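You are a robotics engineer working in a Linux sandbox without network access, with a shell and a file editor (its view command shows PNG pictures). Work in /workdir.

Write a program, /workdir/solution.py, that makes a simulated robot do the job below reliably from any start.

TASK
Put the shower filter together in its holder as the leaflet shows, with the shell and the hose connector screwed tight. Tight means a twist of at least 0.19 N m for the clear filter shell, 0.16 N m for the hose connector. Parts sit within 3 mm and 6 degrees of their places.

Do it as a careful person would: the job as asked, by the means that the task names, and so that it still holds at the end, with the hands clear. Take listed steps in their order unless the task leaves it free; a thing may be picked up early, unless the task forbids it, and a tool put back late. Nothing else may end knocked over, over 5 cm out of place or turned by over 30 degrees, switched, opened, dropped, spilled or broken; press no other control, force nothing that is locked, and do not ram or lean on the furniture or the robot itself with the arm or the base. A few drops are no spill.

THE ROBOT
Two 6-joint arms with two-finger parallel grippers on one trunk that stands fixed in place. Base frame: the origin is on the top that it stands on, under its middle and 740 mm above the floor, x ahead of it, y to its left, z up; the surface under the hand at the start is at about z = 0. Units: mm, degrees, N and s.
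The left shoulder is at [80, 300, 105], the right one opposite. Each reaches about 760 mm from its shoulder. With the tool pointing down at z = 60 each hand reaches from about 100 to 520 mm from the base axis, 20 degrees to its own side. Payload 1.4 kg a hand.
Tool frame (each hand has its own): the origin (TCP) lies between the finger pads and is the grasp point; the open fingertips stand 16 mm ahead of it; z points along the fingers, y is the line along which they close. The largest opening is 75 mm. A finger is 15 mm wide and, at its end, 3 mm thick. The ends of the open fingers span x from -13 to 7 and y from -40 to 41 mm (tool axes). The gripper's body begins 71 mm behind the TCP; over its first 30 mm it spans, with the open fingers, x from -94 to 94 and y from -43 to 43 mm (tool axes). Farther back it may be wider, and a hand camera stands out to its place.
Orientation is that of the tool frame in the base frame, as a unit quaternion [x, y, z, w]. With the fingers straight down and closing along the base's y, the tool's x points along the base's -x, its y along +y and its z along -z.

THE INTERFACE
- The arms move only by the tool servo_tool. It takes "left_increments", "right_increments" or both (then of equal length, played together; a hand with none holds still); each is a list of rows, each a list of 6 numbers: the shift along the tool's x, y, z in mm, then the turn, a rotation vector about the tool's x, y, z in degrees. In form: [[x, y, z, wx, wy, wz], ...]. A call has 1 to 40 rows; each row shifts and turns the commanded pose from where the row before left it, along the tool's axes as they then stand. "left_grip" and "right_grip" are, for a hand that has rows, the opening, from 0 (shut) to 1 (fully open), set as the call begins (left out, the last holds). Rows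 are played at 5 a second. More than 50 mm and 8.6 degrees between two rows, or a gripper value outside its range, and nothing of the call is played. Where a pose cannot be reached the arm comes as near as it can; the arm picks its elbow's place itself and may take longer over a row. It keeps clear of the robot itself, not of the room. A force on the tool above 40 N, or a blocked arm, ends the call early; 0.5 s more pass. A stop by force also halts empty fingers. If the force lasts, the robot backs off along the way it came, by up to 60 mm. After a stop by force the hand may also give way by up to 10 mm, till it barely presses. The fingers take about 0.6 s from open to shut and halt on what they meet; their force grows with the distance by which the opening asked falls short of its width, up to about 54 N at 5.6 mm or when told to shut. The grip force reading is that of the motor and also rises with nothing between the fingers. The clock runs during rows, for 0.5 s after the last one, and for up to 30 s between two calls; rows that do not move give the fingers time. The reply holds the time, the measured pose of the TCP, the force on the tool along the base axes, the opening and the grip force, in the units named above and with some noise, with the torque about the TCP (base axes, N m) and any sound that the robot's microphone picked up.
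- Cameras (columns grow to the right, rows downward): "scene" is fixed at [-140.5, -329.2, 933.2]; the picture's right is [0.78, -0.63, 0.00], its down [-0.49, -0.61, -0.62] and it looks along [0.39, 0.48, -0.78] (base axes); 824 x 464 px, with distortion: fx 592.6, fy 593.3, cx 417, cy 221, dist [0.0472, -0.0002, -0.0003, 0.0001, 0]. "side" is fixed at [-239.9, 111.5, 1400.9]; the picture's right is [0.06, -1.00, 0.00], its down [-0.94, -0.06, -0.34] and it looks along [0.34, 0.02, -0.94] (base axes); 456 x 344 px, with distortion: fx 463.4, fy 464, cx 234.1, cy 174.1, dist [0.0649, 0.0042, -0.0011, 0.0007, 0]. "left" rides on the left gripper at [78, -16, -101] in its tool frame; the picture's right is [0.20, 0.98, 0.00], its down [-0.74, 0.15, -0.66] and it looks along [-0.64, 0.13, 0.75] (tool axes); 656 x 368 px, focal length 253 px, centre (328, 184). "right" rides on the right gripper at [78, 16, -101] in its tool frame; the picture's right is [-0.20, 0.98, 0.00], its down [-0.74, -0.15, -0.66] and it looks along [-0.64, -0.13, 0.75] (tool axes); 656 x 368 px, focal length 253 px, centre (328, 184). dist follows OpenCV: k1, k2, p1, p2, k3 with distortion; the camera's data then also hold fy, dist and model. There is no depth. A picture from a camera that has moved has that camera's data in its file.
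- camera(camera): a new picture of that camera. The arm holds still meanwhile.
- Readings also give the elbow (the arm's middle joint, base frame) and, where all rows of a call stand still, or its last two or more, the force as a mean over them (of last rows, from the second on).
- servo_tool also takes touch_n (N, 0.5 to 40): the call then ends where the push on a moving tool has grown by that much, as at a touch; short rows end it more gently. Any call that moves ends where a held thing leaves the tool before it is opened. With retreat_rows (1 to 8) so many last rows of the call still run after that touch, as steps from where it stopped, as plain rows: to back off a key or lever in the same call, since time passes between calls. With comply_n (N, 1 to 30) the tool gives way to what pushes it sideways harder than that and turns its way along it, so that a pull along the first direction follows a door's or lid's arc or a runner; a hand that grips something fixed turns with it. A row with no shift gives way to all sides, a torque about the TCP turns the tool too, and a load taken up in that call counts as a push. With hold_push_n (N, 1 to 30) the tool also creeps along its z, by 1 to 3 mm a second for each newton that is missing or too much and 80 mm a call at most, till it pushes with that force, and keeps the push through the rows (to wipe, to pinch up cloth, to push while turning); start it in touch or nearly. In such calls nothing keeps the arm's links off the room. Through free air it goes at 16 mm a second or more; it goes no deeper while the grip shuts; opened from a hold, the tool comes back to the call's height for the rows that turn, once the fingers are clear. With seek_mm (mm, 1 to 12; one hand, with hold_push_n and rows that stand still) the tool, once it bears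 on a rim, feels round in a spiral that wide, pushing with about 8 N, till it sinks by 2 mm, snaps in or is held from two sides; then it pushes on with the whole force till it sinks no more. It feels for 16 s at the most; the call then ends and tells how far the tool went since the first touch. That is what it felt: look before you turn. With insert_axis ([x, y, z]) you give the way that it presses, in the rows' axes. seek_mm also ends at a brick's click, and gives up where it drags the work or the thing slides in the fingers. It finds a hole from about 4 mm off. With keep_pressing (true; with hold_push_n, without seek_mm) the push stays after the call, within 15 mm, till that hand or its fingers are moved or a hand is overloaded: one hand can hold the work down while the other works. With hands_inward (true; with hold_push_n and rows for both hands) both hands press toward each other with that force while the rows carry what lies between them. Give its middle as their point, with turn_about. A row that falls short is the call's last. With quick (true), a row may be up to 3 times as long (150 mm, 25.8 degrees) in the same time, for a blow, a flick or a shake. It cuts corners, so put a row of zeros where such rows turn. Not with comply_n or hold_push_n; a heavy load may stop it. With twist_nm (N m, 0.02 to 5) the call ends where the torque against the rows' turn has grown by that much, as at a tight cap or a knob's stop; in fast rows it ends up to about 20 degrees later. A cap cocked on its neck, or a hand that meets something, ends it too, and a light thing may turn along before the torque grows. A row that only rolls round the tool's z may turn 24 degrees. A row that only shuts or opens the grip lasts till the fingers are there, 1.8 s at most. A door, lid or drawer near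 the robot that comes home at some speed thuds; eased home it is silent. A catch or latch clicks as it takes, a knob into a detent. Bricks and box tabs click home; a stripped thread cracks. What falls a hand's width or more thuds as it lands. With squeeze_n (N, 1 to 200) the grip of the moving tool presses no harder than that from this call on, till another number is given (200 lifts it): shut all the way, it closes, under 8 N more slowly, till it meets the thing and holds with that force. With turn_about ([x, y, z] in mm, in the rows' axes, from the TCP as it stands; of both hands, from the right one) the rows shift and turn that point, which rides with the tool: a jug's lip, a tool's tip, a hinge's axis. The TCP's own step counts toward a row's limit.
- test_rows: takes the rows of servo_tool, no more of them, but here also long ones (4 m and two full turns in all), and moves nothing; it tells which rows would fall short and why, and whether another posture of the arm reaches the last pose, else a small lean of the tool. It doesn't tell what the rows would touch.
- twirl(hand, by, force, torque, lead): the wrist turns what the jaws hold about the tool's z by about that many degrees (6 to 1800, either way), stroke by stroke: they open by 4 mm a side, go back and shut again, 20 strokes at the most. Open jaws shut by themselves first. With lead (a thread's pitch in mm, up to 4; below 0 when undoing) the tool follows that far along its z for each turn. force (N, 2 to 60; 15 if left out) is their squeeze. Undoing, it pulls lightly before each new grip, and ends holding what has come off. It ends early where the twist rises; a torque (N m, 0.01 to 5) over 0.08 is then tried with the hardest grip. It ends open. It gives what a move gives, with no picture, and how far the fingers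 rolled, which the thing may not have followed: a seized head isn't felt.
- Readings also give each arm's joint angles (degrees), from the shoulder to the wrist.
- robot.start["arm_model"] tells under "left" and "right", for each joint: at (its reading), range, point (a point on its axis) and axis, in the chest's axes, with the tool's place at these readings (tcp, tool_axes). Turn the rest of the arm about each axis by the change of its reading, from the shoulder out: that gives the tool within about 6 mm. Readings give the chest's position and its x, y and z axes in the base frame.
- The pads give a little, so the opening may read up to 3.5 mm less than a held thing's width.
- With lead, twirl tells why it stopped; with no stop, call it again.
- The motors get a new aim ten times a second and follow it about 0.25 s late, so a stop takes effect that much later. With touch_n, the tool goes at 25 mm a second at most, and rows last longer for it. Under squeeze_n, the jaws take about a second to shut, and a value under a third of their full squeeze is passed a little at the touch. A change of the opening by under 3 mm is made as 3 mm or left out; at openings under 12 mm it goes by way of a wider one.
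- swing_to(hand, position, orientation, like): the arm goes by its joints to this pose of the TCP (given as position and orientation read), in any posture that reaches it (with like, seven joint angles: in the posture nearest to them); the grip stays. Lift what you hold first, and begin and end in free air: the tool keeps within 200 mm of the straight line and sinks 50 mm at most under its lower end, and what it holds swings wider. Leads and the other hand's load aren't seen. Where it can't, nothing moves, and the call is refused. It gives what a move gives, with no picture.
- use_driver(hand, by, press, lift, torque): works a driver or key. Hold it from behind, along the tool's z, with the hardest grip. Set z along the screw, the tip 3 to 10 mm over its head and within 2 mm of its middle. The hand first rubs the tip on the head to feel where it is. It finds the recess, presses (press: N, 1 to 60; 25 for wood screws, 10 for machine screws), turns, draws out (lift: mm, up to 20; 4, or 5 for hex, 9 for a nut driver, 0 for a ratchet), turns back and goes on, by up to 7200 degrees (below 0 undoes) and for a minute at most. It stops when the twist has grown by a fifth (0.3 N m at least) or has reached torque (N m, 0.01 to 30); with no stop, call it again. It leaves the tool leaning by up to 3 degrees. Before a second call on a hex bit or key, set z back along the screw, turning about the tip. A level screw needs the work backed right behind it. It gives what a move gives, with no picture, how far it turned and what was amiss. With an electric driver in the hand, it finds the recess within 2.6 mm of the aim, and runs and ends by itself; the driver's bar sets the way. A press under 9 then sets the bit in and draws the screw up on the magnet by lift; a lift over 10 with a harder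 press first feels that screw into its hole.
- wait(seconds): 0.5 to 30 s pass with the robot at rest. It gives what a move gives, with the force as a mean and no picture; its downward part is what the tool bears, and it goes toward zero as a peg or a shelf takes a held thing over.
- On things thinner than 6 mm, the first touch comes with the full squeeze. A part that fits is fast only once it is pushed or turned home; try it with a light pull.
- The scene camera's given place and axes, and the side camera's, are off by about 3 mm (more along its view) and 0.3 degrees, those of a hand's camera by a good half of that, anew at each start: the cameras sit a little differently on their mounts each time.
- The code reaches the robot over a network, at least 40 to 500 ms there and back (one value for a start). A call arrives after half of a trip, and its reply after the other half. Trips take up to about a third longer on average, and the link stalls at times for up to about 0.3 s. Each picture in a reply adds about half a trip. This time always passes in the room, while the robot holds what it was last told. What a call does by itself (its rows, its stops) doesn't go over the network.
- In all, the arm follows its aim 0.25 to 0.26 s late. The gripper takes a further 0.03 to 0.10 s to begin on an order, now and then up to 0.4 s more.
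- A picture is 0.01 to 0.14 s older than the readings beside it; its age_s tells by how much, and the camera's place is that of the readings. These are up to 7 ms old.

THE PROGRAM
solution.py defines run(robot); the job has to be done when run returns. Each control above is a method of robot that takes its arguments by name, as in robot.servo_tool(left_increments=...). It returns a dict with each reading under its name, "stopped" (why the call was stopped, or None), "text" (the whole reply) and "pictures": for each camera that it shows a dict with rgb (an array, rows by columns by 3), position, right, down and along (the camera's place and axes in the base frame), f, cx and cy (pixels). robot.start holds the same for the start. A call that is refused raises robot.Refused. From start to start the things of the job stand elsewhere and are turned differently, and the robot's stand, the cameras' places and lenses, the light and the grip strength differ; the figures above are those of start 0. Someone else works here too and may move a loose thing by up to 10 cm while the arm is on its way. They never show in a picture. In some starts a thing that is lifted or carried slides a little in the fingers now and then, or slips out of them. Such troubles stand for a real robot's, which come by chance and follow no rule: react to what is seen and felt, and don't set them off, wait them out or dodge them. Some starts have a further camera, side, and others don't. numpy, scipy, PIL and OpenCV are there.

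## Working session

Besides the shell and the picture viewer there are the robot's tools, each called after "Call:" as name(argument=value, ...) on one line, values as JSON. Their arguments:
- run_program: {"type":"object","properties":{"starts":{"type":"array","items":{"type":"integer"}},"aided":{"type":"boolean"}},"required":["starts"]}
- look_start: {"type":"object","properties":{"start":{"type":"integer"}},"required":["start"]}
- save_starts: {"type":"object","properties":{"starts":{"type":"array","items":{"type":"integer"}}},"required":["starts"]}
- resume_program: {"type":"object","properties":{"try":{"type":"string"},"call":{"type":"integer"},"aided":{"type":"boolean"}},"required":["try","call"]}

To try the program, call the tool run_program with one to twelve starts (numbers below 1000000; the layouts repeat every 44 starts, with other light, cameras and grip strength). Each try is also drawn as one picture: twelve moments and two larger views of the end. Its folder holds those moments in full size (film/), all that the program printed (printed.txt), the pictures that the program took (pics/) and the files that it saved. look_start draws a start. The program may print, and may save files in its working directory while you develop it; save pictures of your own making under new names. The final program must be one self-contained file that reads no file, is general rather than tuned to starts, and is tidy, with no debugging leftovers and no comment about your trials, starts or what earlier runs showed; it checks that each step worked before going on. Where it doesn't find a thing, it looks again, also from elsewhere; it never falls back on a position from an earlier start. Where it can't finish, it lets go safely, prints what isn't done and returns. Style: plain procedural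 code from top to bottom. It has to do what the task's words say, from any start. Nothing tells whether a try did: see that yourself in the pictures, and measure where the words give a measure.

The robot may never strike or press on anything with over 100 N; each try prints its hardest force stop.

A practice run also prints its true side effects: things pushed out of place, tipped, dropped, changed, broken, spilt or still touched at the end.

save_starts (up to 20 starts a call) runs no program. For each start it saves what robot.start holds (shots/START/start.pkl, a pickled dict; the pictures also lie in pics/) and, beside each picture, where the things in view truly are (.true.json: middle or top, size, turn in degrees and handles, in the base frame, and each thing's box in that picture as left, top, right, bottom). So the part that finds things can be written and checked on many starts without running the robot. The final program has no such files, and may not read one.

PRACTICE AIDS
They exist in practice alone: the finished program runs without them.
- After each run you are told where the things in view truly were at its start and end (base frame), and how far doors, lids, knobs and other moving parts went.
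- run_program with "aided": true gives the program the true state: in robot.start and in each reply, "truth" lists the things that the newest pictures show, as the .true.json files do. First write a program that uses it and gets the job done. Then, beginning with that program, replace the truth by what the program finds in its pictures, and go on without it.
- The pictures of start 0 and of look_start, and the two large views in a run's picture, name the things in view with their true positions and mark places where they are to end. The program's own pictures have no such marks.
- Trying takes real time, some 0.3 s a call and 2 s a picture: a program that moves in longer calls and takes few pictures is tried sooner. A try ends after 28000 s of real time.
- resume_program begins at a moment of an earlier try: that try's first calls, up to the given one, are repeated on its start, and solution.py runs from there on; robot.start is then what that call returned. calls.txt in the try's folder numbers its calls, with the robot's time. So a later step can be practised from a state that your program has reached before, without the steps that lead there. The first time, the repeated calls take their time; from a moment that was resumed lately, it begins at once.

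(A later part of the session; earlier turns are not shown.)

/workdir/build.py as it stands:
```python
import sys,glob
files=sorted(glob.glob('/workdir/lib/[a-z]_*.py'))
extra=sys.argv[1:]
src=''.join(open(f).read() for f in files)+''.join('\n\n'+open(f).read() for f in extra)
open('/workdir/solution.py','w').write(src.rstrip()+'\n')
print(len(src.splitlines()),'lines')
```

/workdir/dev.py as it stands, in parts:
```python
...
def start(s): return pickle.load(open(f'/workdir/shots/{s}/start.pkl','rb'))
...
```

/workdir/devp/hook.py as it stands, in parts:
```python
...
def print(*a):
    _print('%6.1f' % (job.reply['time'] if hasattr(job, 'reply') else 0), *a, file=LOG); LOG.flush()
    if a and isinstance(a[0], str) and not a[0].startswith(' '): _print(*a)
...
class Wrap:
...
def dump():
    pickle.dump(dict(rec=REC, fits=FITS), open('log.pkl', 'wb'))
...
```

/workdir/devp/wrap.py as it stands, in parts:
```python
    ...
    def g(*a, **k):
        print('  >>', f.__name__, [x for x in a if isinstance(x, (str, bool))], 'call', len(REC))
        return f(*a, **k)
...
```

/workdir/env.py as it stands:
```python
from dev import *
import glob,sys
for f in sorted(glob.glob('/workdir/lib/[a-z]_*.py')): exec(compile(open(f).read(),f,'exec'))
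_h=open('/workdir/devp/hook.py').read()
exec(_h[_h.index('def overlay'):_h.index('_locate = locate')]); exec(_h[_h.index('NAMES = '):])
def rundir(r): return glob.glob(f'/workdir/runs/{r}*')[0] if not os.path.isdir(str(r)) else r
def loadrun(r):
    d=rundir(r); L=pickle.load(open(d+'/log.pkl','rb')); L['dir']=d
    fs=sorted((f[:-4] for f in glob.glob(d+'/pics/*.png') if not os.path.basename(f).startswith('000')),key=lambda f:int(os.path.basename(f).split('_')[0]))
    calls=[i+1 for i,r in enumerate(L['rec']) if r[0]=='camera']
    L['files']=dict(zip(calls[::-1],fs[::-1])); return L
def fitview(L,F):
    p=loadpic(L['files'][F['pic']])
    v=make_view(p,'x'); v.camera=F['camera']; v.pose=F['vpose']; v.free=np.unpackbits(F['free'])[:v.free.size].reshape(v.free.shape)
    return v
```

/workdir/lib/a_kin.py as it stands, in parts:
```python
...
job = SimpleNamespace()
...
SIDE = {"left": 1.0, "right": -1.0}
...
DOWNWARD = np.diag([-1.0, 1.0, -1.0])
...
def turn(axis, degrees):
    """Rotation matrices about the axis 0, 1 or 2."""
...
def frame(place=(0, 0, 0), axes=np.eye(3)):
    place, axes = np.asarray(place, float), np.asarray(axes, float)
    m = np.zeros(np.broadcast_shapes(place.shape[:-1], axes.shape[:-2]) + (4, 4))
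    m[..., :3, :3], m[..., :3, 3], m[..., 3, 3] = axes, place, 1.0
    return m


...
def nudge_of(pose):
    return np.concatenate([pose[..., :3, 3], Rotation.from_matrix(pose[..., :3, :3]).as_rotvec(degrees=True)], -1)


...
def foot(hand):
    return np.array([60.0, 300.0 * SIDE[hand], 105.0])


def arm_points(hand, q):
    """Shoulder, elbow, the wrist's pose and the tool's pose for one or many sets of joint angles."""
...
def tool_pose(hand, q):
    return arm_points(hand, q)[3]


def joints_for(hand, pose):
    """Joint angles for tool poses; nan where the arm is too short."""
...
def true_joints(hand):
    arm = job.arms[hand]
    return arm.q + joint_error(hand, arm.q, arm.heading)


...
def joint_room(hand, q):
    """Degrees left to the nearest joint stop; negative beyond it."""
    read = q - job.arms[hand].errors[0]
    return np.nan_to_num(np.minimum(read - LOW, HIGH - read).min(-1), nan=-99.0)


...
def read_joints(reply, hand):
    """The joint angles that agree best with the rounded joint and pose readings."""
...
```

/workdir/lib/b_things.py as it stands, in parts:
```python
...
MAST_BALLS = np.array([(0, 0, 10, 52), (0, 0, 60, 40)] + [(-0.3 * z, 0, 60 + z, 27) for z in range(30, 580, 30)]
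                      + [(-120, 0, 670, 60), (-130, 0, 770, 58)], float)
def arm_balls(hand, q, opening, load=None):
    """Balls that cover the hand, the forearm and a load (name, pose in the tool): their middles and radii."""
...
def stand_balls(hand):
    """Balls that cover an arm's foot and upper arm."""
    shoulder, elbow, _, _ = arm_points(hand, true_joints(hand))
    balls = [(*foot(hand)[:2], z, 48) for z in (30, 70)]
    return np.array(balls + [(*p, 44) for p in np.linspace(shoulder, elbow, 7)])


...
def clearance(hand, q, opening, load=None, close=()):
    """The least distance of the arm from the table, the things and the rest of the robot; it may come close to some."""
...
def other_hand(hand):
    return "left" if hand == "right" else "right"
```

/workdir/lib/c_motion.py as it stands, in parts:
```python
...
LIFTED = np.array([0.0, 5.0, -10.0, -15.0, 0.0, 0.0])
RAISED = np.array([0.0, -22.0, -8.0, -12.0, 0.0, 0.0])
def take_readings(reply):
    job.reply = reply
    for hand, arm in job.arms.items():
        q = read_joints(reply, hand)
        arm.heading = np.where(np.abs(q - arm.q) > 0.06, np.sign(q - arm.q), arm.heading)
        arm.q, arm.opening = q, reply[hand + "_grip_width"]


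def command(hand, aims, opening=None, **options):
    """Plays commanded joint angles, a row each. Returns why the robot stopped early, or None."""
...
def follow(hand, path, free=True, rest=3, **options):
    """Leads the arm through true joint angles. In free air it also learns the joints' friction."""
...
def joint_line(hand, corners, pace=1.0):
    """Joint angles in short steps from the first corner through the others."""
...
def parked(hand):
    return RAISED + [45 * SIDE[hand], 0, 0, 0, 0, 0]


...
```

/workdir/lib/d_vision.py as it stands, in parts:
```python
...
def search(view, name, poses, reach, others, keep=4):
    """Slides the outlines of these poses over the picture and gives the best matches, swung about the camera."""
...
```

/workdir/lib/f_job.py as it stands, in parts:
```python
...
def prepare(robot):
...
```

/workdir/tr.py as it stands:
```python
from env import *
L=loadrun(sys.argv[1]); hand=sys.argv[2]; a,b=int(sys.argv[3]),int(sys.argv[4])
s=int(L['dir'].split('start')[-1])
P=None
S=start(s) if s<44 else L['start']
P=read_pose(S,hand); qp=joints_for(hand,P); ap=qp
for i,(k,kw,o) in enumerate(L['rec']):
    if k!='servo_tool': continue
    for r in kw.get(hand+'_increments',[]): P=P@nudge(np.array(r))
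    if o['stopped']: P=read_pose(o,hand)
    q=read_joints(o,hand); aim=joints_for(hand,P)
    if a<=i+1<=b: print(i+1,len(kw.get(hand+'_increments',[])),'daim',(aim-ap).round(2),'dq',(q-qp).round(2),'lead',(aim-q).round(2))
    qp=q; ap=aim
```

View /workdir/runs/014_start3/film.png

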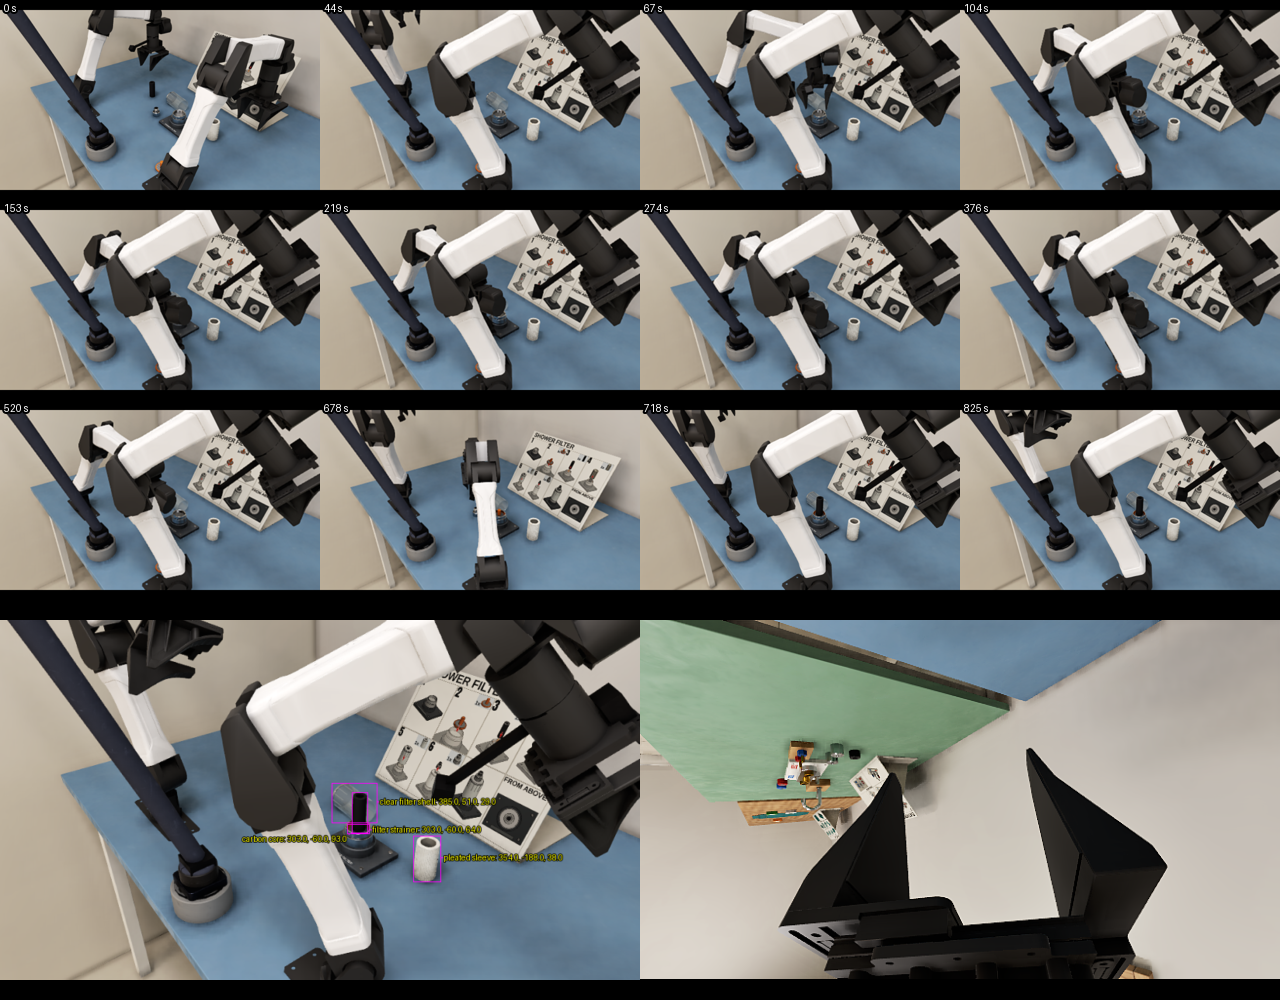

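```bash
cd /workdir && cut -c1-200 runs/014_start3/log.txt | sed -n 150,260p; OMP_NUM_THREADS=1 python3 tr.py runs/014_start3 left 24 39
```

```text
 578.7   fit 78 pic 275 right fit_on_table strainer sup 0.52 122 [-1.2 -1.5  2.2  0.1 -0.1  0. ] at [ 108.7 -188.     2.2]
 578.7   fit 79 pic 275 right fit_on_table strainer sup 0.27 51 [ 0.7  0.8  0.8 -3.9  0.  -0. ] at [ 102.6 -193.5   19.4]
 578.7   fit 80 pic 275 right fit_on_table strainer sup 0.14 75 [-0.6  0.3  1.9  1.3 -0.  -0. ] at [ 114.8 -182.4   19.9]
 578.7  plan strainer right 0 True 34 upright
 578.7   >> take ['strainer'] call 275
 584.9   fit 81 pic 278 right fit_on_table strainer sup 0.52 118 [-0.5  0.6  0.5 -0.  -0.  -0. ] at [ 109.5 -187.3    2.8]
 584.9   fit 82 pic 278 right fit_on_table strainer sup 0.52 118 [ 1.1  0.3  0.5 -0.  -0.   0. ] at [ 109.5 -187.2    2.7]
 590.1   fit 83 pic 281 right fit_on_table strainer sup 0.29 81 [ 0.5 -0.8 -1.2 -0.  -0.1  0. ] at [ 109.8 -186.4    1.6]
 590.1   fit 84 pic 281 right fit_on_table strainer sup 0.30 81 [ 0.5  0.6 -0.8  0.  -0.1  0. ] at [ 109.6 -186.5    1.9]
 599.1   fit 85 pic 286 right see_load strainer sup 0.45 62 [-0.1  0.7 -0.2 -0.  -0.3 -0. ] at [ 108.9 -187.1   21.6]
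 599.1   >> seat ['right'] call 286
 606.9   fit 86 pic 288 right sight_holder holder sup 0.39 227 [ 0.3 -0.7  0.4 -0.2 -0.   0. ] at [299.7 -60.9   0.4]
 606.9   fit 87 pic 288 right see_load strainer sup 0.51 62 [-0.3  0.2  0.3  0.   0.7 -0. ] at [300.  -58.7  79.2]
 606.9    off [-0.27  0.95 15.25] tilt [0.4 0.2]
 612.1    trimmed [0.25 0.01 0.2 ]
 612.1   fit 88 pic 291 right sight_holder holder sup 0.38 233 [ 0.1 -0.1  0.5  0.  -0.  -0. ] at [299.7 -60.1   0.5]
 612.1   fit 89 pic 291 right see_load strainer sup 0.54 62 [-0.2  0.   0.2  0.1  0.3 -0. ] at [300.8 -59.6  64.4]
 612.1    off [-0.05 -0.21  0.17] tilt [0.5 0.6]
 615.5    dip [299.1 -60.4  57.1] 52.0 [-1.05, -0.79, -0.06]
 618.2    dip [298.9 -60.5  54.7] 48.0 [-0.88, -0.57, 0.41]
 620.3    low [-1.3 -1.2  4. ] 45.0 [1.59, 2.33, 4.63]
 620.3   >> let_go ['right'] call 294
 628.3   >> review_stack [] call 299
 628.3   fit 90 pic 299 right sight_holder holder sup 0.36 256 [ 0.6 -0.7  0.4 -0.   0.  -0.1] at [300.5 -60.4   0.4]
 628.3   fit 91 pic 299 right see_seated strainer sup 0.60 32 [-0.7 -1.6 -0.6  0.  -0.  -0. ] at [298.6 -61.3  49.4]
 628.3   >> inspect ['core', 'right'] call 299
 636.0   detect core pic 301 ['right'] 0.75 (array([379., 206.,  13.]), array([0.7, 0.7, 0. ])) [([358.0, 189.0, 38.0], 0)]
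 636.0   fit 92 pic 301 right fit_on_table core sup 0.71 108 [ 1.4  0.4 -3.4  0.3 -0.3  0. ] at [358.7 189.7  -3.4]
 636.0   fit 93 pic 301 right fit_on_table core sup 0.25 90 [ 0.1  2.2  0.4 -1.4  0.   0. ] at [349.  179.3  12.9]
 636.0   fit 94 pic 301 right fit_on_table core sup 0.23 109 [ 0.6 -3.8  2.6 -1.1  0.   0. ] at [398.8 231.3  12.4]
 636.0  plan core right 40 True 13 upright
 636.0   >> take ['core'] call 301
 654.3   fit 95 pic 308 right fit_on_table core sup 0.53 110 [ 2.3  0.2 -0.6  0.2  0.  -0. ] at [358.3 193.5  -4. ]
 654.3   fit 96 pic 308 right fit_on_table core sup 0.53 110 [ 3.2  2.3 -0.6  0.2  0.  -0. ] at [358.3 193.5  -4. ]
 664.5   fit 97 pic 313 right fit_on_table core sup 0.48 109 [-9.1  0.5  1.4  0.1  0.2 -0. ] at [357.9 191.5  -2.7]
 664.5   fit 98 pic 313 right fit_on_table core sup 0.51 109 [-2.1 -0.6  1.3 -0.   0.1  0. ] at [357.8 191.4  -2.8]
 682.4   fit 99 pic 322 right see_load core sup 0.66 71 [-0.8  0.1  1.8 -0.   2.5  0. ] at [357.2 188.1  17.4]
 682.4   >> seat ['right'] call 322
 689.3   fit 100 pic 324 right sight_holder holder sup 0.45 60 [ 2.3  1.8  0.4  0.3 -0.2  0.1] at [301.6 -58.    0.4]
 689.3   fit 101 pic 324 right see_load core sup 0.63 71 [-0.6 -0.1  0.7 -0.   0.1 -0. ] at [298.6 -57.9 101.4]
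 689.3   fit 102 pic 324 right see_seated strainer sup 0.39 32 [-0.2 -0.9 -0.8  0.  -0.   0. ] at [298.9 -60.4  49.2]
 689.3    off [-1.37  2.26 19.71] tilt [-0.3 -0.5]
 696.8    trimmed [-0.08  0.14  0.33]
 696.8   fit 103 pic 328 right sight_holder holder sup 0.38 124 [-0.6 -0.7 -0.4 -0.2  0.6 -0.1] at [298.6 -60.3  -0.4]
 696.8   fit 104 pic 328 right see_load core sup 0.63 69 [-0.1 -0.   0.1 -0.  -0.  -0. ] at [299.9 -60.3  82.5]
 696.8   fit 105 pic 328 right see_seated strainer sup 0.00 0 [ 0. -0.  0.  0.  0. -0.] at [299.1 -59.7  50. ]
 696.8    off [-0.2   0.07  0.68] tilt [-0.2  0.1]
 700.3    dip [298.  -60.8  72.2] 70.0 [-1.07, -0.34, -0.72]
 702.4    low [0.6 2.  3.1] 61.1 [0.93, 1.86, 0.77]
 704.6    low [1.6 0.3 6.1] 50.0 [-1.54, -0.43, 3.03]
 704.6   >> let_go ['right'] call 331
 712.0   >> review_stack [] call 335
 712.0   fit 106 pic 335 right sight_holder holder sup 0.41 229 [ 0.4 -0.5  1.3  0.  -0.1 -0. ] at [299.6 -60.2   1.3]
 712.0   fit 107 pic 335 right see_seated core sup 0.63 86 [ 3.5  1.3 -5.1 -0.1  0.1 -0. ] at [302.6 -58.5  49.9]
 712.0   fit 108 pic 335 right see_seated strainer sup 0.00 0 [0. 0. 0. 0. 0. 0.] at [299.1 -59.7  50. ]
 712.0   >> find ['strainer'] call 335
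 718.0   detect strainer pic 338 ['scene', 'side'] 0.00 None [([303.0, -60.0, 64.0], 0)]
 726.3   detect strainer pic 340 ['right'] 0.00 None [([303.0, -60.0, 64.0], 0)]
 737.9   detect strainer pic 343 ['right'] 0.00 None [([303.0, -60.0, 64.0], 0)]
 748.5   detect strainer pic 346 ['right'] 0.00 None [([303.0, -60.0, 64.0], 0)]
 758.0   detect strainer pic 348 ['right'] 0.00 None [([303.0, -60.0, 64.0], 0)]
 769.8   detect strainer pic 351 ['right'] 0.00 None [([303.0, -60.0, 64.0], 0)]
 786.4   detect strainer pic 355 ['left'] 0.00 None [([303.0, -60.0, 64.0], 0)]
 798.2   detect strainer pic 358 ['left'] 0.00 None [([303.0, -60.0, 64.0], 0)]
 801.7   detect strainer pic 360 ['left'] 0.00 None [([303.0, -60.0, 64.0], 0)]
 809.9   detect strainer pic 363 ['right'] 0.00 None [([303.0, -60.0, 64.0], 0)]
 809.9 Trouble: row 1 steps farther than a row can; nothing moved
 809.9   >> recover [] call 363
 809.9   >> find ['strainer'] call 363
 809.9 Trouble: row 1 steps farther than a row can; nothing moved
 809.9   >> recover [] call 363
 809.9   >> find ['strainer'] call 363
 809.9 Trouble: row 1 steps farther than a row can; nothing moved
 809.9   >> recover [] call 363
 809.9   >> find ['strainer'] call 363
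 809.9 Trouble: row 1 steps farther than a row can; nothing moved
 809.9   >> recover [] call 363
 809.9   >> find ['strainer'] call 363
 809.9 Trouble: row 1 steps farther than a row can; nothing moved
 809.9   >> recover [] call 363
 809.9   >> find ['strainer'] call 363
 809.9 Trouble: row 1 steps farther than a row can; nothing moved
 809.9   >> recover [] call 363
 809.9   >> find ['strainer'] call 363
 809.9 Trouble: row 1 steps farther than a row can; nothing moved
 809.9   >> recover [] call 363
 809.9   >> find ['strainer'] call 363
 809.9 Trouble: row 1 steps farther than a row can; nothing moved
 809.9   >> recover [] call 363
 809.9   >> find ['strainer'] call 363
 809.9 Trouble: row 1 steps farther than a row can; nothing moved
 809.9   >> recover [] call 363
 809.9   >> find ['strainer'] call 363
 809.9 Trouble: row 1 steps farther than a row can; nothing moved
 809.9   >> recover [] call 363
 809.9   >> find ['strainer'] call 363
 809.9 Trouble: row 1 steps farther than a row can; nothing moved
 809.9   >> recover [] call 363
 809.9   >> find ['strainer'] call 363
 809.9 Trouble: row 1 steps farther than a row can; nothing moved
 809.9   >> recover [] call 363
 809.9   >> find ['strainer'] call 363
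 809.9 Trouble: row 1 steps farther than a row can; nothing moved
 809.9   >> recover [] call 363
 809.9   >> find ['strainer'] call 363
 809.9 Trouble: row 1 steps farther than a row can; nothing moved
 809.9   >> recover [] call 363
 809.9   >> find ['strainer'] call 363
 809.9 Trouble: row 1 steps farther than a row can; nothing moved
 809.9   >> recover [] call 363
 809.9   >> find ['strainer'] call 363
24 27 daim [  -2.84   -1.2    -2.54   -1.04  -12.29 -122.75] dq [  -2.46   -1.07   -2.32   -0.58  -11.51 -122.22] lead [-0.38  1.21 -0.79 -0.76 -0.93 -0.86]
25 7 daim [ 0.35 -0.25  0.96 -0.66  0.9   0.89] dq [ 0.06 -0.63  0.06 -0.88  0.07  0.03] lead [-0.09  1.59  0.11 -0.55 -0.11  0.  ]
27 5 daim [-0.69  0.4   3.06 -1.82  0.07  1.23] dq [-0.46  0.48  2.66 -1.64  0.05  0.49] lead [-0.32  1.51  0.51 -0.73 -0.08  0.74]
28 4 daim [ 0.8  -3.69 -1.99 -0.18 -0.93 -2.  ] dq [ 0.36 -0.32 -0.95 -0.13 -0.11 -0.5 ] lead [ 0.11 -1.87 -0.53 -0.77 -0.91 -0.76]
29 10 daim [-1.82  7.29  4.13 -6.71  2.12  2.88] dq [-0.98  2.5   2.69 -5.02  0.3   0.99] lead [-0.73  2.92  0.91 -2.47  0.91  1.13]
31 4 daim [-0.4   0.89  0.41 -1.68  0.05  0.39] dq [-0.    0.02 -0.   -0.02  0.   -0.  ] lead [-1.13  3.79  1.32 -4.13  0.95  1.53]
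32 4 daim [ 0.62  0.25 -0.92  0.46 -3.03 -1.15] dq [-0.01  0.02  0.01  0.01 -0.01  0.01] lead [-0.49  4.03  0.38 -3.68 -2.06  0.38]
33 4 daim [-0.01 -0.01  0.01 -0.01 -1.12  0.01] dq [-0.    0.01  0.03 -0.03  0.    0.07] lead [-0.51  4.01  0.37 -3.66 -3.19  0.31]
34 4 daim [-0.   -0.01  0.03 -0.03 -0.22  0.07] dq [-0.04  0.02  0.01 -0.01  0.02  0.01] lead [-0.47  3.98  0.39 -3.69 -3.43  0.38]
35 4 daim [-0.04 -0.01  0.01 -0.01  0.1   0.01] dq [-0.01  0.01  0.01  0.   -0.    0.  ] lead [-0.5   3.96  0.38 -3.7  -3.32  0.38]
36 4 daim [-0.01 -0.01  0.01 -0.01  0.02  0.  ] dq [-0.05  0.01  0.02  0.03  0.08  0.01] lead [-0.46  3.94  0.38 -3.74 -3.38  0.37]
37 7 daim [-0.05 -3.67  0.02  2.78  2.7   0.01] dq [ 0.02 -0.19 -0.01  1.97  2.53  0.02] lead [-0.53  0.45  0.41 -2.93 -3.2   0.37]
38 4 daim [ 0.02 -0.19 -0.01  1.97  2.53  0.02] dq [-0.05 -0.01  0.    1.91  2.36  0.07] lead [-0.46  0.28  0.4  -2.87 -3.03  0.31]
39 8 daim [ 1.29 -4.75 -5.42 10.51  2.23 -1.9 ] dq [ 0.41 -3.72 -6.57 11.15  2.13 -0.26] lead [ 0.42 -0.75  1.55 -3.51 -2.93 -1.33]
```

```bash
cd /workdir && OMP_NUM_THREADS=1 python3 - <<'E'
from env import *
L=loadrun('runs/014_start3')
for i in (28,29,31): print(i, L['rec'][i-1][2]['text'][-900:].replace('\n',' | ')[:900]); print()
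for i in range(336,364):
    k,kw,o=L['rec'][i-1]
    print(i,k,[ (a,len(b)) for a,b in kw.items() if 'incr' in a], read_joints(o,'left').round(0), read_joints(o,'right').round(0), o['stopped'])
E
```

```text
28 time: 86.8 | left_position: [123.8, -172.2, 71.5] | left_orientation: [0.854, 0.483, -0.167, 0.09] | left_contact_force: [-0.3, -1.7, -0.3] | left_mean force: [0.14, -1.19, -0.55] | left_ft_torque: [0.03, -0.03, 0.03] | left_grip_width: 30.4 | left_finger_force: 0.0 | left_joint angles: [80.5, 39.4, 0.0, 63.4, 60.4, 75.6, -38.4] | left_elbow: [90.9, 115.0, 308.9] | right_position: [227.7, -464.1, 331.8] | right_orientation: [0.34, 0.853, -0.148, 0.369] | right_contact_force: [0.8, 0.4, -0.7] | right_mean force: [0.22, 0.12, -0.78] | right_ft_torque: [-0.07, 0.0, -0.01] | right_grip_width: 75.0 | right_finger_force: 0.1 | right_joint angles: [-44.9, -23.6, 0.0, 81.4, 75.5, 89.0, -1.0] | right_elbow: [-1.2, -240.1, 347.1] | left joints allow a turn about the tool's z of: [80.0, -160.0] | chest position: [-0.2, 0.1, 105.1] | chest axes: [[1.0, 0.0, 0.0], [0.0, 1.0, 0.0], [0.0, 0.0, 1.0]]

29 sition: [117.1, -180.0, 41.0] | left_orientation: [0.855, 0.484, -0.166, 0.087] | left_contact_force: [-0.1, 0.0, 0.5] | left_ft_torque: [0.04, 0.03, -0.06] | left_grip_width: 30.4 | left_finger_force: 0.0 | left_joint angles: [81.5, 41.9, 0.0, 66.1, 55.4, 75.9, -37.4] | left_elbow: [89.2, 105.9, 302.2] | left hand out of reach, approached as far as the arm can: row 6 (row 6: the arm would meet the robot's body; short by 6.0 mm and 0.0 degrees) | right_position: [227.6, -464.1, 331.9] | right_orientation: [0.34, 0.853, -0.148, 0.369] | right_contact_force: [0.8, 0.4, -0.8] | right_ft_torque: [-0.01, -0.01, 0.01] | right_grip_width: 75.0 | right_finger_force: 0.2 | right_joint angles: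 [-44.9, -23.6, 0.0, 81.3, 75.5, 89.0, -1.0] | right_elbow: [-1.2, -240.1, 347.1] | left joints allow a turn about the tool's z of: [30.0, 0.0] | chest position: [-0.2, 0.1, 105.1] | chest axes: [[1.0, 0.0, 0

31 osition: [117.1, -180.1, 40.8] | left_orientation: [0.855, 0.484, -0.166, 0.087] | left_contact_force: [1.2, 0.2, 1.2] | left_ft_torque: [0.05, 0.01, -0.03] | left_grip_width: 30.4 | left_finger_force: 0.0 | left_joint angles: [81.5, 41.9, 0.0, 66.1, 55.4, 75.9, -37.4] | left_elbow: [88.9, 106.0, 301.1] | left hand out of reach, approached as far as the arm can: row 1 (row 1: the arm would meet the robot's body; short by 10.0 mm and 0.0 degrees) | right_position: [227.6, -464.1, 332.0] | right_orientation: [0.34, 0.853, -0.148, 0.369] | right_contact_force: [0.4, 0.6, -0.2] | right_ft_torque: [0.02, 0.02, -0.01] | right_grip_width: 75.0 | right_finger_force: 0.0 | right_joint angles: [-44.9, -23.6, 0.0, 81.3, 75.5, 89.0, -1.0] | right_elbow: [-1.2, -240.1, 347.1] | left joints allow a turn about the tool's z of: [30.0, 0.0] | chest position: [-0.2, 0.1, 105.1] | chest axes: [[1.0, 0.0, 0

336 servo_tool [('right_increments', 22)] [ 46. -20. -16. -12.  -2.  -1.] [-44. -23.  -8. -15.   1.   3.] NoneTraceback (most recent call last):
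  File "<stdin>", line 6, in <module>
  File "/workdir/lib/a_kin.py", line 154, in read_joints
    a, side = reply[hand + "_joint angles"], SIDE[hand]
              ~~~~~^^^^^^^^^^^^^^^^^^^^^^^^
KeyError: 'left_joint angles'
```

```bash
cd /workdir && OMP_NUM_THREADS=1 python3 - <<'E'
from env import *
L=loadrun('runs/014_start3')
for i in range(336,364):
    k,kw,o=L['rec'][i-1]
    if k=='camera': continue
    print(i,k,[ (a[0],len(b)) for a,b in kw.items() if 'incr' in a], read_joints(o,'left').round(0), read_joints(o,'right').round(0), o['stopped'], [l[:170] for l in o['text'].split('\n') if not l.startswith(('left_', 'right_', 'chest', 'time')) and 'allow' not in l])
print(L['rec'][28][2].keys())
import collections,re
for r in ['014_start3','014_start13']:
    L=loadrun('runs/'+r)
    c=collections.Counter(re.sub(r'[-\d.]+','#',l) for k,kw,o in L['rec'] for l in o['text'].split('\n') if not l.startswith(('left_', 'right_', 'chest', 'time')))
    for a,b in c.most_common(): print(b,a[:200])
E
```

```text
336 servo_tool [('r', 22)] [ 46. -20. -16. -12.  -2.  -1.] [-44. -23.  -8. -15.   1.   3.] None []
339 servo_tool [('r', 31)] [ 46. -20. -16. -12.  -2.  -1.] [ 36. -23.  -8. -16.  38. -88.] None []
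341 servo_tool [('r', 40)] [ 46. -20. -16. -12.  -2.  -1.] [ 96. -22.  -8. -14. -31.  79.] None []
342 servo_tool [('r', 6)] [ 46. -20. -16. -12.  -2.  -1.] [100. -22.  -8. -14. -37.  93.] None []
344 servo_tool [('r', 40)] [ 46. -20. -16. -12.  -2.  -1.] [ 75. -23.  -7. -16.  40. -87.] None []
345 servo_tool [('r', 1)] [ 46. -20. -16. -12.  -2.  -1.] [ 74. -23.  -7. -16.  40. -87.] None []
347 servo_tool [('r', 40)] [ 46. -20. -16. -12.  -2.  -1.] [ 56. -22.  -8. -14. -37.  92.] None []
349 servo_tool [('r', 40)] [ 46. -20. -16. -12.  -2.  -1.] [ -3. -22.  -7. -15.  31. -71.] None []
350 servo_tool [('r', 7)] [ 46. -20. -16. -12.  -2.  -1.] [ -9. -23.  -7. -15.  38. -89.] None []
352 servo_tool [('r', 25)] [ 46. -20. -16. -12.  -2.  -1.] [-45. -23.  -7. -16.   0.   2.] None []
353 servo_tool [('l', 40)] [-101.  -23.  -11.   -9.   38.  -91.] [-45. -23.  -8. -15.   0.   2.] None []
354 servo_tool [('l', 2)] [-101.  -23.  -11.   -9.   38.  -91.] [-45. -23.  -8. -15.   0.   2.] None []
356 servo_tool [('l', 40)] [-40. -18. -14.  -6. -30.  68.] [-45. -23.  -8. -15.  -0.   2.] None []
357 servo_tool [('l', 7)] [-33. -17. -14.  -6. -37.  85.] [-45. -23.  -8. -16.  -0.   2.] None []
359 servo_tool [('l', 10)] [-73. -21. -13.  -5. -40.  87.] [-45. -23.  -8. -16.  -0.   2.] None []
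361 servo_tool [('l', 37)] [-72. -20. -14.  -4. -39.  85.] [-45. -23.  -8. -16.  -0.   2.] None ['left hand out of reach, approached as far as the arm can: row 1 (row 1: joint 4 at its end (1 is at the shoulder); short by 6.0 mm and 2.0 degrees)']
362 servo_tool [('r', 28)] [-72. -20. -14.  -3. -39.  84.] [ 11. -23.  -8. -15. -37.  92.] None []
dict_keys(['stopped', 'text', 'time', 'left_position', 'left_orientation', 'left_contact_force', 'left_ft_torque', 'left_grip_width', 'left_finger_force', 'left_joint angles', 'left_elbow', 'left hand out of reach, approached as far as the arm can', 'right_position', 'right_orientation', 'right_contact_force', 'right_ft_torque', 'right_grip_width', 'right_finger_force', 'right_joint angles', 'right_elbow', "left joints allow a turn about the tool's z of", 'chest position', 'chest axes', 'truth'])
236 left joints allow a turn about the tool's z of: [#, #]
64 right joints allow a turn about the tool's z of: [#, #]
64 taken
16 left hand out of reach, approached as far as the arm can: row # (row #: joint # at its end (# is at the shoulder); short by # mm and # degrees)
10 left hand out of reach, approached as far as the arm can: row # (row #: the arm would meet the robot's body; short by # mm and # degrees)
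477 taken
434 right joints allow a turn about the tool's z of: [#, #]
370 left joints allow a turn about the tool's z of: [#, #]
```

```bash
cd /workdir && cat > devp/exp9.py <<'E'
def run(robot):
    w = Wrap(robot); prepare(w)
    for hand in SIDE:
        follow(hand, joint_line(hand, [true_joints(hand), LIFTED, parked(hand)]))
    rng = np.random.default_rng(0); out = []
    for hand in SIDE:
        arm = job.arms[hand]; n = 0
        while n < 170:
            p = np.array([rng.uniform(-40, 230), SIDE[hand] * rng.uniform(-300, 260), rng.uniform(12, 70)])
            sw = np.degrees(np.arctan2(*(p - foot(hand))[1::-1]))
            R = turn(2, sw) @ turn(1, rng.uniform(-50, 10)) @ turn(0, rng.uniform(-30, 30)) @ turn(2, rng.uniform(-110, 110)) @ DOWNWARD
            q = joints_for(hand, frame(p, R))
            if joint_room(hand, q) < 4: continue
            job.things = {}
            c = clearance(hand, q, 40, close=['table'])
            if not -10 < c < 60: continue
            up = RAISED + [q[0], 0, 0, 0, 0.5 * q[4], q[5]]
            path = np.vstack([np.linspace(arm.aim, up, 12), np.linspace(up, q, 29)[1:]])
            P = tool_pose(hand, path)
            try: r = w.test_rows(**{hand + '_increments': nudge_of(inv(P[:-1]) @ P[1:]).tolist()})['text']
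            except robot.Refused as e: r = 'refused ' + str(e)
            out.append((hand, path, r, {h: a.q for h, a in job.arms.items()})); n += 1
    pickle.dump(out, open('probe.pkl', 'wb'))
    hand = 'left'; arm = job.arms[hand]
    for goal in ([0, 10, -10, -60, 10, 20], [-20, 25, 0, -50, -10, -20]):
        follow(hand, joint_line(hand, [true_joints(hand), np.array(goal, float)]))
        print('lead', (arm.aim - arm.q).round(2), job.reply['time'])
        q0 = arm.q
        rep = w.swing_to(hand=hand, position=job.reply['left_position'], orientation=job.reply['left_orientation'], like=job.reply['left_joint angles'])
        take_readings(rep); print('swing dq', (arm.q - q0).round(2), rep['time'], [l for l in rep['text'].split('\n') if not l.startswith(('left_', 'right_', 'chest', 'time'))])
        arm.aim = q0
        for s in (4, -4):
            command(hand, np.array([q0 + s] * 4)); print('lead after', s, (arm.aim - arm.q).round(2))
E
python3 build.py devp/hook.py devp/exp9.py
```

```text
1646 lines
```

Call:
run_program(starts=[3], aided=true)

```text
start 3: the program ran to its end; ended at 153 s after 350 calls; force stops 0; side effects: none; picture: runs/015_start3/film.png
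truly, at the start (base frame, mm): filter strainer middle [115.0, -189.0, 14.0], turned 133.0 degrees; carbon core middle [358.0, 189.0, 38.0], turned 177.0 degrees; pleated sleeve middle [354.0, -188.0, 38.0], turned 168.0 degrees; clear filter shell middle [385.0, 51.0, 29.0], turned -96.0 degrees; hose connector middle [278.0, 54.0, 18.0], turned 123.0 degrees; leaflet middle [625.0, -75.0, 133.0], turned -93.0 degrees
truly, at the end (base frame, mm): filter strainer middle [115.0, -189.0, 14.0], turned 133.0 degrees; carbon core middle [358.0, 189.0, 38.0], turned 177.0 degrees; pleated sleeve middle [354.0, -188.0, 38.0], turned 168.0 degrees; clear filter shell middle [385.0, 51.0, 29.0], turned -96.0 degrees; hose connector middle [278.0, 54.0, 18.0], turned 123.0 degrees; leaflet middle [625.0, -75.0, 133.0], turned -93.0 degrees
lead [-0.19  0.69 -0.7  -1.48  0.84  0.71] 137.2
swing dq [ 0.07 -0.02  0.01  0.02 -0.1  -0.01] 138.3 []
lead after 4 [0.08 0.6  0.6  0.81 1.11 1.07]
lead after -4 [-0.31 -1.19 -0.14 -1.14 -0.52 -0.41]
lead [-0.36  0.87  0.83  0.54 -0.82 -0.51] 147.6
swing dq [ 0.08 -0.05  0.01 -0.01  0.02  0.01] 148.6 []
lead after 4 [0.13 1.   0.34 0.83 0.87 0.6 ]
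lead after -4 [-0.14 -0.99 -0.91 -0.93 -1.1  -0.7 ]
```

```bash
cd /workdir && OMP_NUM_THREADS=1 python3 - <<'E'
from env import *
import re,collections
out=pickle.load(open('runs/015_start3/probe.pkl','rb'))
c=collections.Counter(re.sub(r'[-\d.]+','#',o[2])[:260] for o in out)
for a,b in c.most_common(8): print(b,a)
print([o[2] for o in out if 'body' in o[2]][:2])
E
```

```text
232 every row is in reach
11 right hand would fall short: row # (row #: the arm would meet the robot's body; short by # mm and # degrees; no clear posture reaches the last pose from here; it does with the tool turned by [#, #, #] degrees about the base axes)
7 right hand would fall short: row #, # (row #: the arm would meet the robot's body; short by # mm and # degrees; no clear posture reaches the last pose from here)
6 left hand would fall short: row # (row #: the arm would meet the robot's body; short by # mm and # degrees; no clear posture reaches the last pose from here; it does with the tool turned by [#, #, #] degrees about the base axes)
6 right hand would fall short: row #, # (row #: the arm would meet the robot's body; short by # mm and # degrees; no clear posture reaches the last pose from here; it does with the tool turned by [#, #, #] degrees about the base axes)
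5 left hand would fall short: row #, #, #, #, # (row #: the arm would meet the robot's body; short by # mm and # degrees; no clear posture reaches the last pose from here)
4 left hand would fall short: row #, #, # (row #: the arm would meet the robot's body; short by # mm and # degrees; no clear posture reaches the last pose from here; it does with the tool turned by [#, #, #] degrees about the base axes)
4 right hand would fall short: row #, #, # (row #: the arm would meet the robot's body; short by # mm and # degrees; no clear posture reaches the last pose from here; it does with the tool turned by [#, #, #] degrees about the base axes)
["left hand would fall short: row 35, 36, 37, 38, 39 (row 35: the arm would meet the robot's body; short by 4.0 mm and 1.0 degrees; another posture of the arm reaches the last pose)", "left hand would fall short: row 37, 38, 39 (row 37: the arm would meet the robot's body; short by 13.0 mm and 1.0 degrees; no clear posture reaches the last pose from here)"]
```

```bash
cd /workdir && cat > probe.py <<'E'
from env import *
import re
out=pickle.load(open('runs/015_start3/probe.pkl','rb'))
class R: start=start(3); Refused=Exception
prepare(R)
def parts(hand,q):
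    m,r=arm_balls(hand,q,75.0); other=other_hand(hand)
    res={}
    groups={'mast':MAST_BALLS[:14],'ostand':stand_balls(other),'own':stand_balls(hand)[:3]}
    for k,b in groups.items():
        d=norm(m[:,None]-b[:,:3],axis=2)-r[:,None]-b[:,3]; i,j=np.unravel_index(d.argmin(),d.shape); res[k]=(round(d.min()),int(i),int(j))
    for k,h in (('oplate',other),('plate',hand)):
        c=np.array([62,300*SIDE[h],4]); d=norm(np.maximum(np.abs(m-c)-[40,106,4],0),axis=1)-r; res[k]=(round(d.min()),int(d.argmin()))
    return res
if __name__=='__main__':
  bad=[];good=[]
  for hand,path,r,qs in out:
    for h in qs: job.arms[h].q=qs[h]; job.arms[h].errors*=0
    if 'body' in r:
        k=int(re.search(r'\(row (\d+)',r).group(1)); sh=float(re.search(r'short by ([\d.]+)',r).group(1))
        p=parts(hand,path[k]); bad.append((hand,k,sh,tool_pose(hand,path[k])[:3,3].round(),p))
    elif 'every' in r: good.append((hand,tool_pose(hand,path[-1])[:3,3].round(),parts(hand,path[-1])))
  import collections
  by=collections.defaultdict(list)
  for b in bad:
    k=min(b[4],key=lambda k:b[4][k][0]); by[k].append((b[4][k][0]+b[2],b[4][k][1:],b[3].astype(int).tolist()))
  for k in by: print(k,len(by[k]),sorted(by[k])[::-1][:7],'median',np.median([x[0] for x in by[k]]))
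  for k in good[0][2]: print('good min',k,sorted(g[2][k][0] for g in good)[:14])
E
OMP_NUM_THREADS=1 python3 probe.py
```

```text
mast 50 [(47.0, (27, 1), [41, 150, 43]), (40.0, (48, 1), [103, -173, 57]), (34.0, (14, 0), [19, -101, 34]), (19.0, (24, 1), [121, -3, 24]), (14.0, (49, 5), [110, -146, 45]), (13.0, (16, 1), [40, -55, 54]), (13.0, (10, 9), [33, 65, 245])] median 6.5
ostand 5 [(44.0, (24, 1), [219, -208, 17]), (30.0, (10, 4), [74, 209, 65]), (19.0, (49, 6), [104, 193, 71]), (16.0, (24, 3), [70, -182, 50]), (11.0, (1, 0), [134, 237, 33])] median 19.0
plate 19 [(53.0, (15,), [47, 170, 56]), (50.0, (23,), [26, -119, 42]), (44.0, (48,), [177, -83, 57]), (44.0, (27,), [-12, -130, 52]), (41.0, (3,), [38, 141, 49]), (41.0, (1,), [72, -146, 59]), (39.0, (15,), [51, -179, 55])] median 36.0
own 21 [(43.0, (48, 2), [66, 152, 70]), (40.0, (48, 1), [186, 117, 49]), (39.0, (48, 1), [167, -128, 51]), (39.0, (27, 1), [44, 153, 64]), (38.0, (26, 1), [40, 145, 99]), (38.0, (13, 1), [-23, -167, 104]), (36.0, (48, 2), [163, -236, 79])] median 30.0
oplate 5 [(48.0, (15,), [117, -193, 69]), (46.0, (15,), [89, -183, 66]), (23.0, (1,), [77, 195, 44]), (21.0, (3,), [-26, -175, 17]), (15.0, (1,), [87, 192, 38])] median 23.0
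good min mast [2, 6, 7, 10, 11, 11, 12, 12, 13, 13, 14, 15, 15, 16]
good min ostand [-1, 9, 10, 11, 13, 13, 17, 19, 20, 22, 24, 29, 30, 33]
good min own [6, 14, 15, 18, 23, 24, 25, 26, 26, 31, 38, 39, 40, 42]
good min oplate [17, 21, 25, 28, 32, 34, 37, 38, 38, 39, 40, 42, 42, 43]
good min plate [13, 19, 20, 23, 24, 25, 26, 30, 30, 31, 32, 32, 33, 33]
```

```bash
cd /workdir && cat > probe2.py <<'E'
from probe import *
from scipy.optimize import differential_evolution
S=[]
for hand,path,r,qs in out:
    if 'body' in r:
        k=int(re.search(r'\(row (\d+)',r).group(1))
        S.append((hand,1,path[k])); S.append((hand,0,path[k-1]))
    elif 'every' in r: S.append((hand,0,path[-1]))
for h in SIDE: job.arms[h].q=out[0][3][h]; job.arms[h].errors*=0
M=np.array([arm_balls(h,q,75.)[0]*[1,SIDE[h],1] for h,b,q in S]); Rr=arm_balls('left',S[0][2],75.)[1]; B=np.array([b for h,b,q in S])
base=np.array([min(parts(h,q)['mast'][0]-8,parts(h,q)['ostand'][0]-5) for h,b,q in S])
def gap(x):
    d=norm(np.maximum(np.stack([M[...,0]-x[0],x[1]-M[...,0],M[...,1]-x[2],x[3]-M[...,1],M[...,2]-x[4]],-1),0),axis=-1)-Rr-x[5]
    return np.minimum(d.min(1),base)
def loss(x):
    g=gap(x); return np.where(B==1,np.minimum(np.maximum(g,0),25),np.minimum(np.maximum(-g,0),25)).sum()
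r=differential_evolution(loss,[(0,160),(-100,60),(100,420),(-420,-100),(-20,120),(0,40)],seed=0,maxiter=60,popsize=12)
print(r.x.round(),r.fun); g=gap(r.x)
print('bad gaps',np.sort(g[B==1])[::-1][:25].round()); print('good gaps',np.sort(g[B==0])[:25].round())
for i in np.argsort(-g*B)[:8]: print(S[i][0],S[i][2].round(),tool_pose(*S[i][::2])[:3,3].round(),g[i].round())
E
OMP_NUM_THREADS=1 python3 probe2.py
```

```text
[   0.   46.  349. -351.  119.   18.] 884.002189054569
bad gaps [89. 88. 76. 74. 72. 68. 65. 64. 49. 45. 39. 38. 32. 21. 21. 13. 12.  9.  9.  6.  4.  4.  3.  3.  3.]
good gaps [-21. -18. -18. -17. -16. -15. -15. -15. -15. -14. -12. -12. -12. -11. -11. -11. -10. -10. -10. -10.  -9.  -9.  -8.  -8.  -8.]
left [-61. -42.  67. -58.  34. -27.] [235. 209.  59.] 89.0
right [ 15. -35.  46. -12.  -1. -66.] [ 156. -236.   93.] 88.0
left [-18. -22.  46. -13.  -9.  31.] [126. 227.  80.] 76.0
right [ 38. -21.  43. -19.  -4.   0.] [ 163. -236.   79.] 74.0
right [ 70. -39.  67. -76. -11.   6.] [177. -83.  57.] 72.0
left [-73. -43.  70. -71.  23.  -6.] [186. 117.  49.] 68.0
right [ 74. -29.  56. -51. -15.  14.] [ 167. -128.   51.] 65.0
left [-57. -34.  62. -34.  20. 113.] [161. 177.  20.] 64.0
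```

```bash
cd /workdir && cat >> probe2.py <<'E'
print('---')
U=[]
for h,b,q in S:
    sh,el,_,_=arm_points(h,q); m,r=arm_balls(h,q,75.)
    up=np.linspace(sh,el,7)[:5]; ft=np.array([[*foot(h)[:2],z] for z in (30,70)])
    o=other_hand(h); ob=stand_balls(o)
    U.append([(norm(m[:52,None]-up,axis=2)-r[:52,None]).min(),(norm(m[:52,None]-ft,axis=2)-r[:52,None]).min(),(norm(m[:,None]-ob[:,:3],axis=2)-r[:,None]-ob[:,3]).min(),parts(h,q)['mast'][0],parts(h,q)['oplate'][0],parts(h,q)['plate'][0]])
U=np.array(U)
def gap(x):
    d=norm(np.maximum(np.stack([M[...,0]-x[0],x[1]-M[...,0],M[...,1]-x[2],-x[2]-M[...,1],M[...,2]-x[3]],-1),0),axis=-1)-Rr-x[4]
    return np.minimum(d.min(1),(U-x[5:]).min(1))
r=differential_evolution(loss,[(0,160),(-100,60),(100,420),(-20,160),(0,40),(20,120),(20,120),(-10,60),(-10,60),(-10,60),(-10,60)],seed=0,maxiter=120,popsize=10)
print(r.x.round(),r.fun); g=gap(r.x)
print('bad gaps',np.sort(g[B==1])[::-1][:25].round()); print('good gaps',np.sort(g[B==0])[:25].round())
for i in np.argsort(-g*B)[:10]: print(S[i][0],S[i][2].round(),tool_pose(*S[i][::2])[:3,3].round(),g[i].round(),U[i].round())
E
sed -i 's/^r=differential_evolution(loss,\[(0,160),(-100,60),(100,420),(-420.*$/r=SimpleNamespace(x=np.array([0,46,349,-351,119,18.]),fun=0)/' probe2.py; OMP_NUM_THREADS=1 python3 probe2.py | sed -n '/---/,$p'
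```

```text
---
[ 35.  55. 289. 122.   0.  47.  30.   6.  -4.   6.  23.] 278.0829408112831
bad gaps [31. 14. 12.  8.  8.  8.  7.  6.  6.  5.  5.  4.  4.  3.  3.  3.  3.  3.  3.  3.  2.  2.  2.  2.  2.]
good gaps [-10.  -9.  -9.  -7.  -6.  -6.  -6.  -5.  -5.  -4.  -4.  -4.  -4.  -4.  -4.  -3.  -3.  -3.  -3.  -3.  -3.  -3.  -2.  -2.  -2.]
left [-80.  42. -12. -61.  12. -45.] [ 219. -208.   17.] 31.0 [257. 407.  37. 103.  41. 254.]
right [ 70. -39.  67. -76. -11.   6.] [177. -83.  57.] 14.0 [ 89. 100. 290.  92. 251.  37.]
left [-61. -42.  67. -58.  34. -27.] [235. 209.  59.] 12.0 [ 58.  72. 343. 159. 327.  68.]
left [-73. -43.  70. -71.  23.  -6.] [186. 117.  49.] 8.0 [ 70.  76. 315. 100. 275.  31.]
left [-100.   23.   -9.  -39.   28.    2.] [  58. -135.  127.] 8.0 [238. 320.  19.   4. 102. 249.]
right [ 34. -36.  60. -31.  32. -44.] [  81. -148.   71.] 8.0 [ 54.  74. 358.  93. 307.  33.]
left [-85.  22.  10. -75.  -2. -22.] [ 117. -193.   69.] 7.0 [229. 353.  46.  84.  36. 254.]
left [-90.  -2.   7. -30. -12. -58.] [ 62. -45. 181.] 6.0 [233. 297. 112.   2. 202. 256.]
right [102. -29.  43. -47.   1.  62.] [ 43. -40. 122.] 6.0 [161. 191. 228.   2. 226. 148.]
right [ 85.  35. -17. -44.   7.  31.] [104. 193.  71.] 5.0 [262. 372.  14.  89.  44. 269.]
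```

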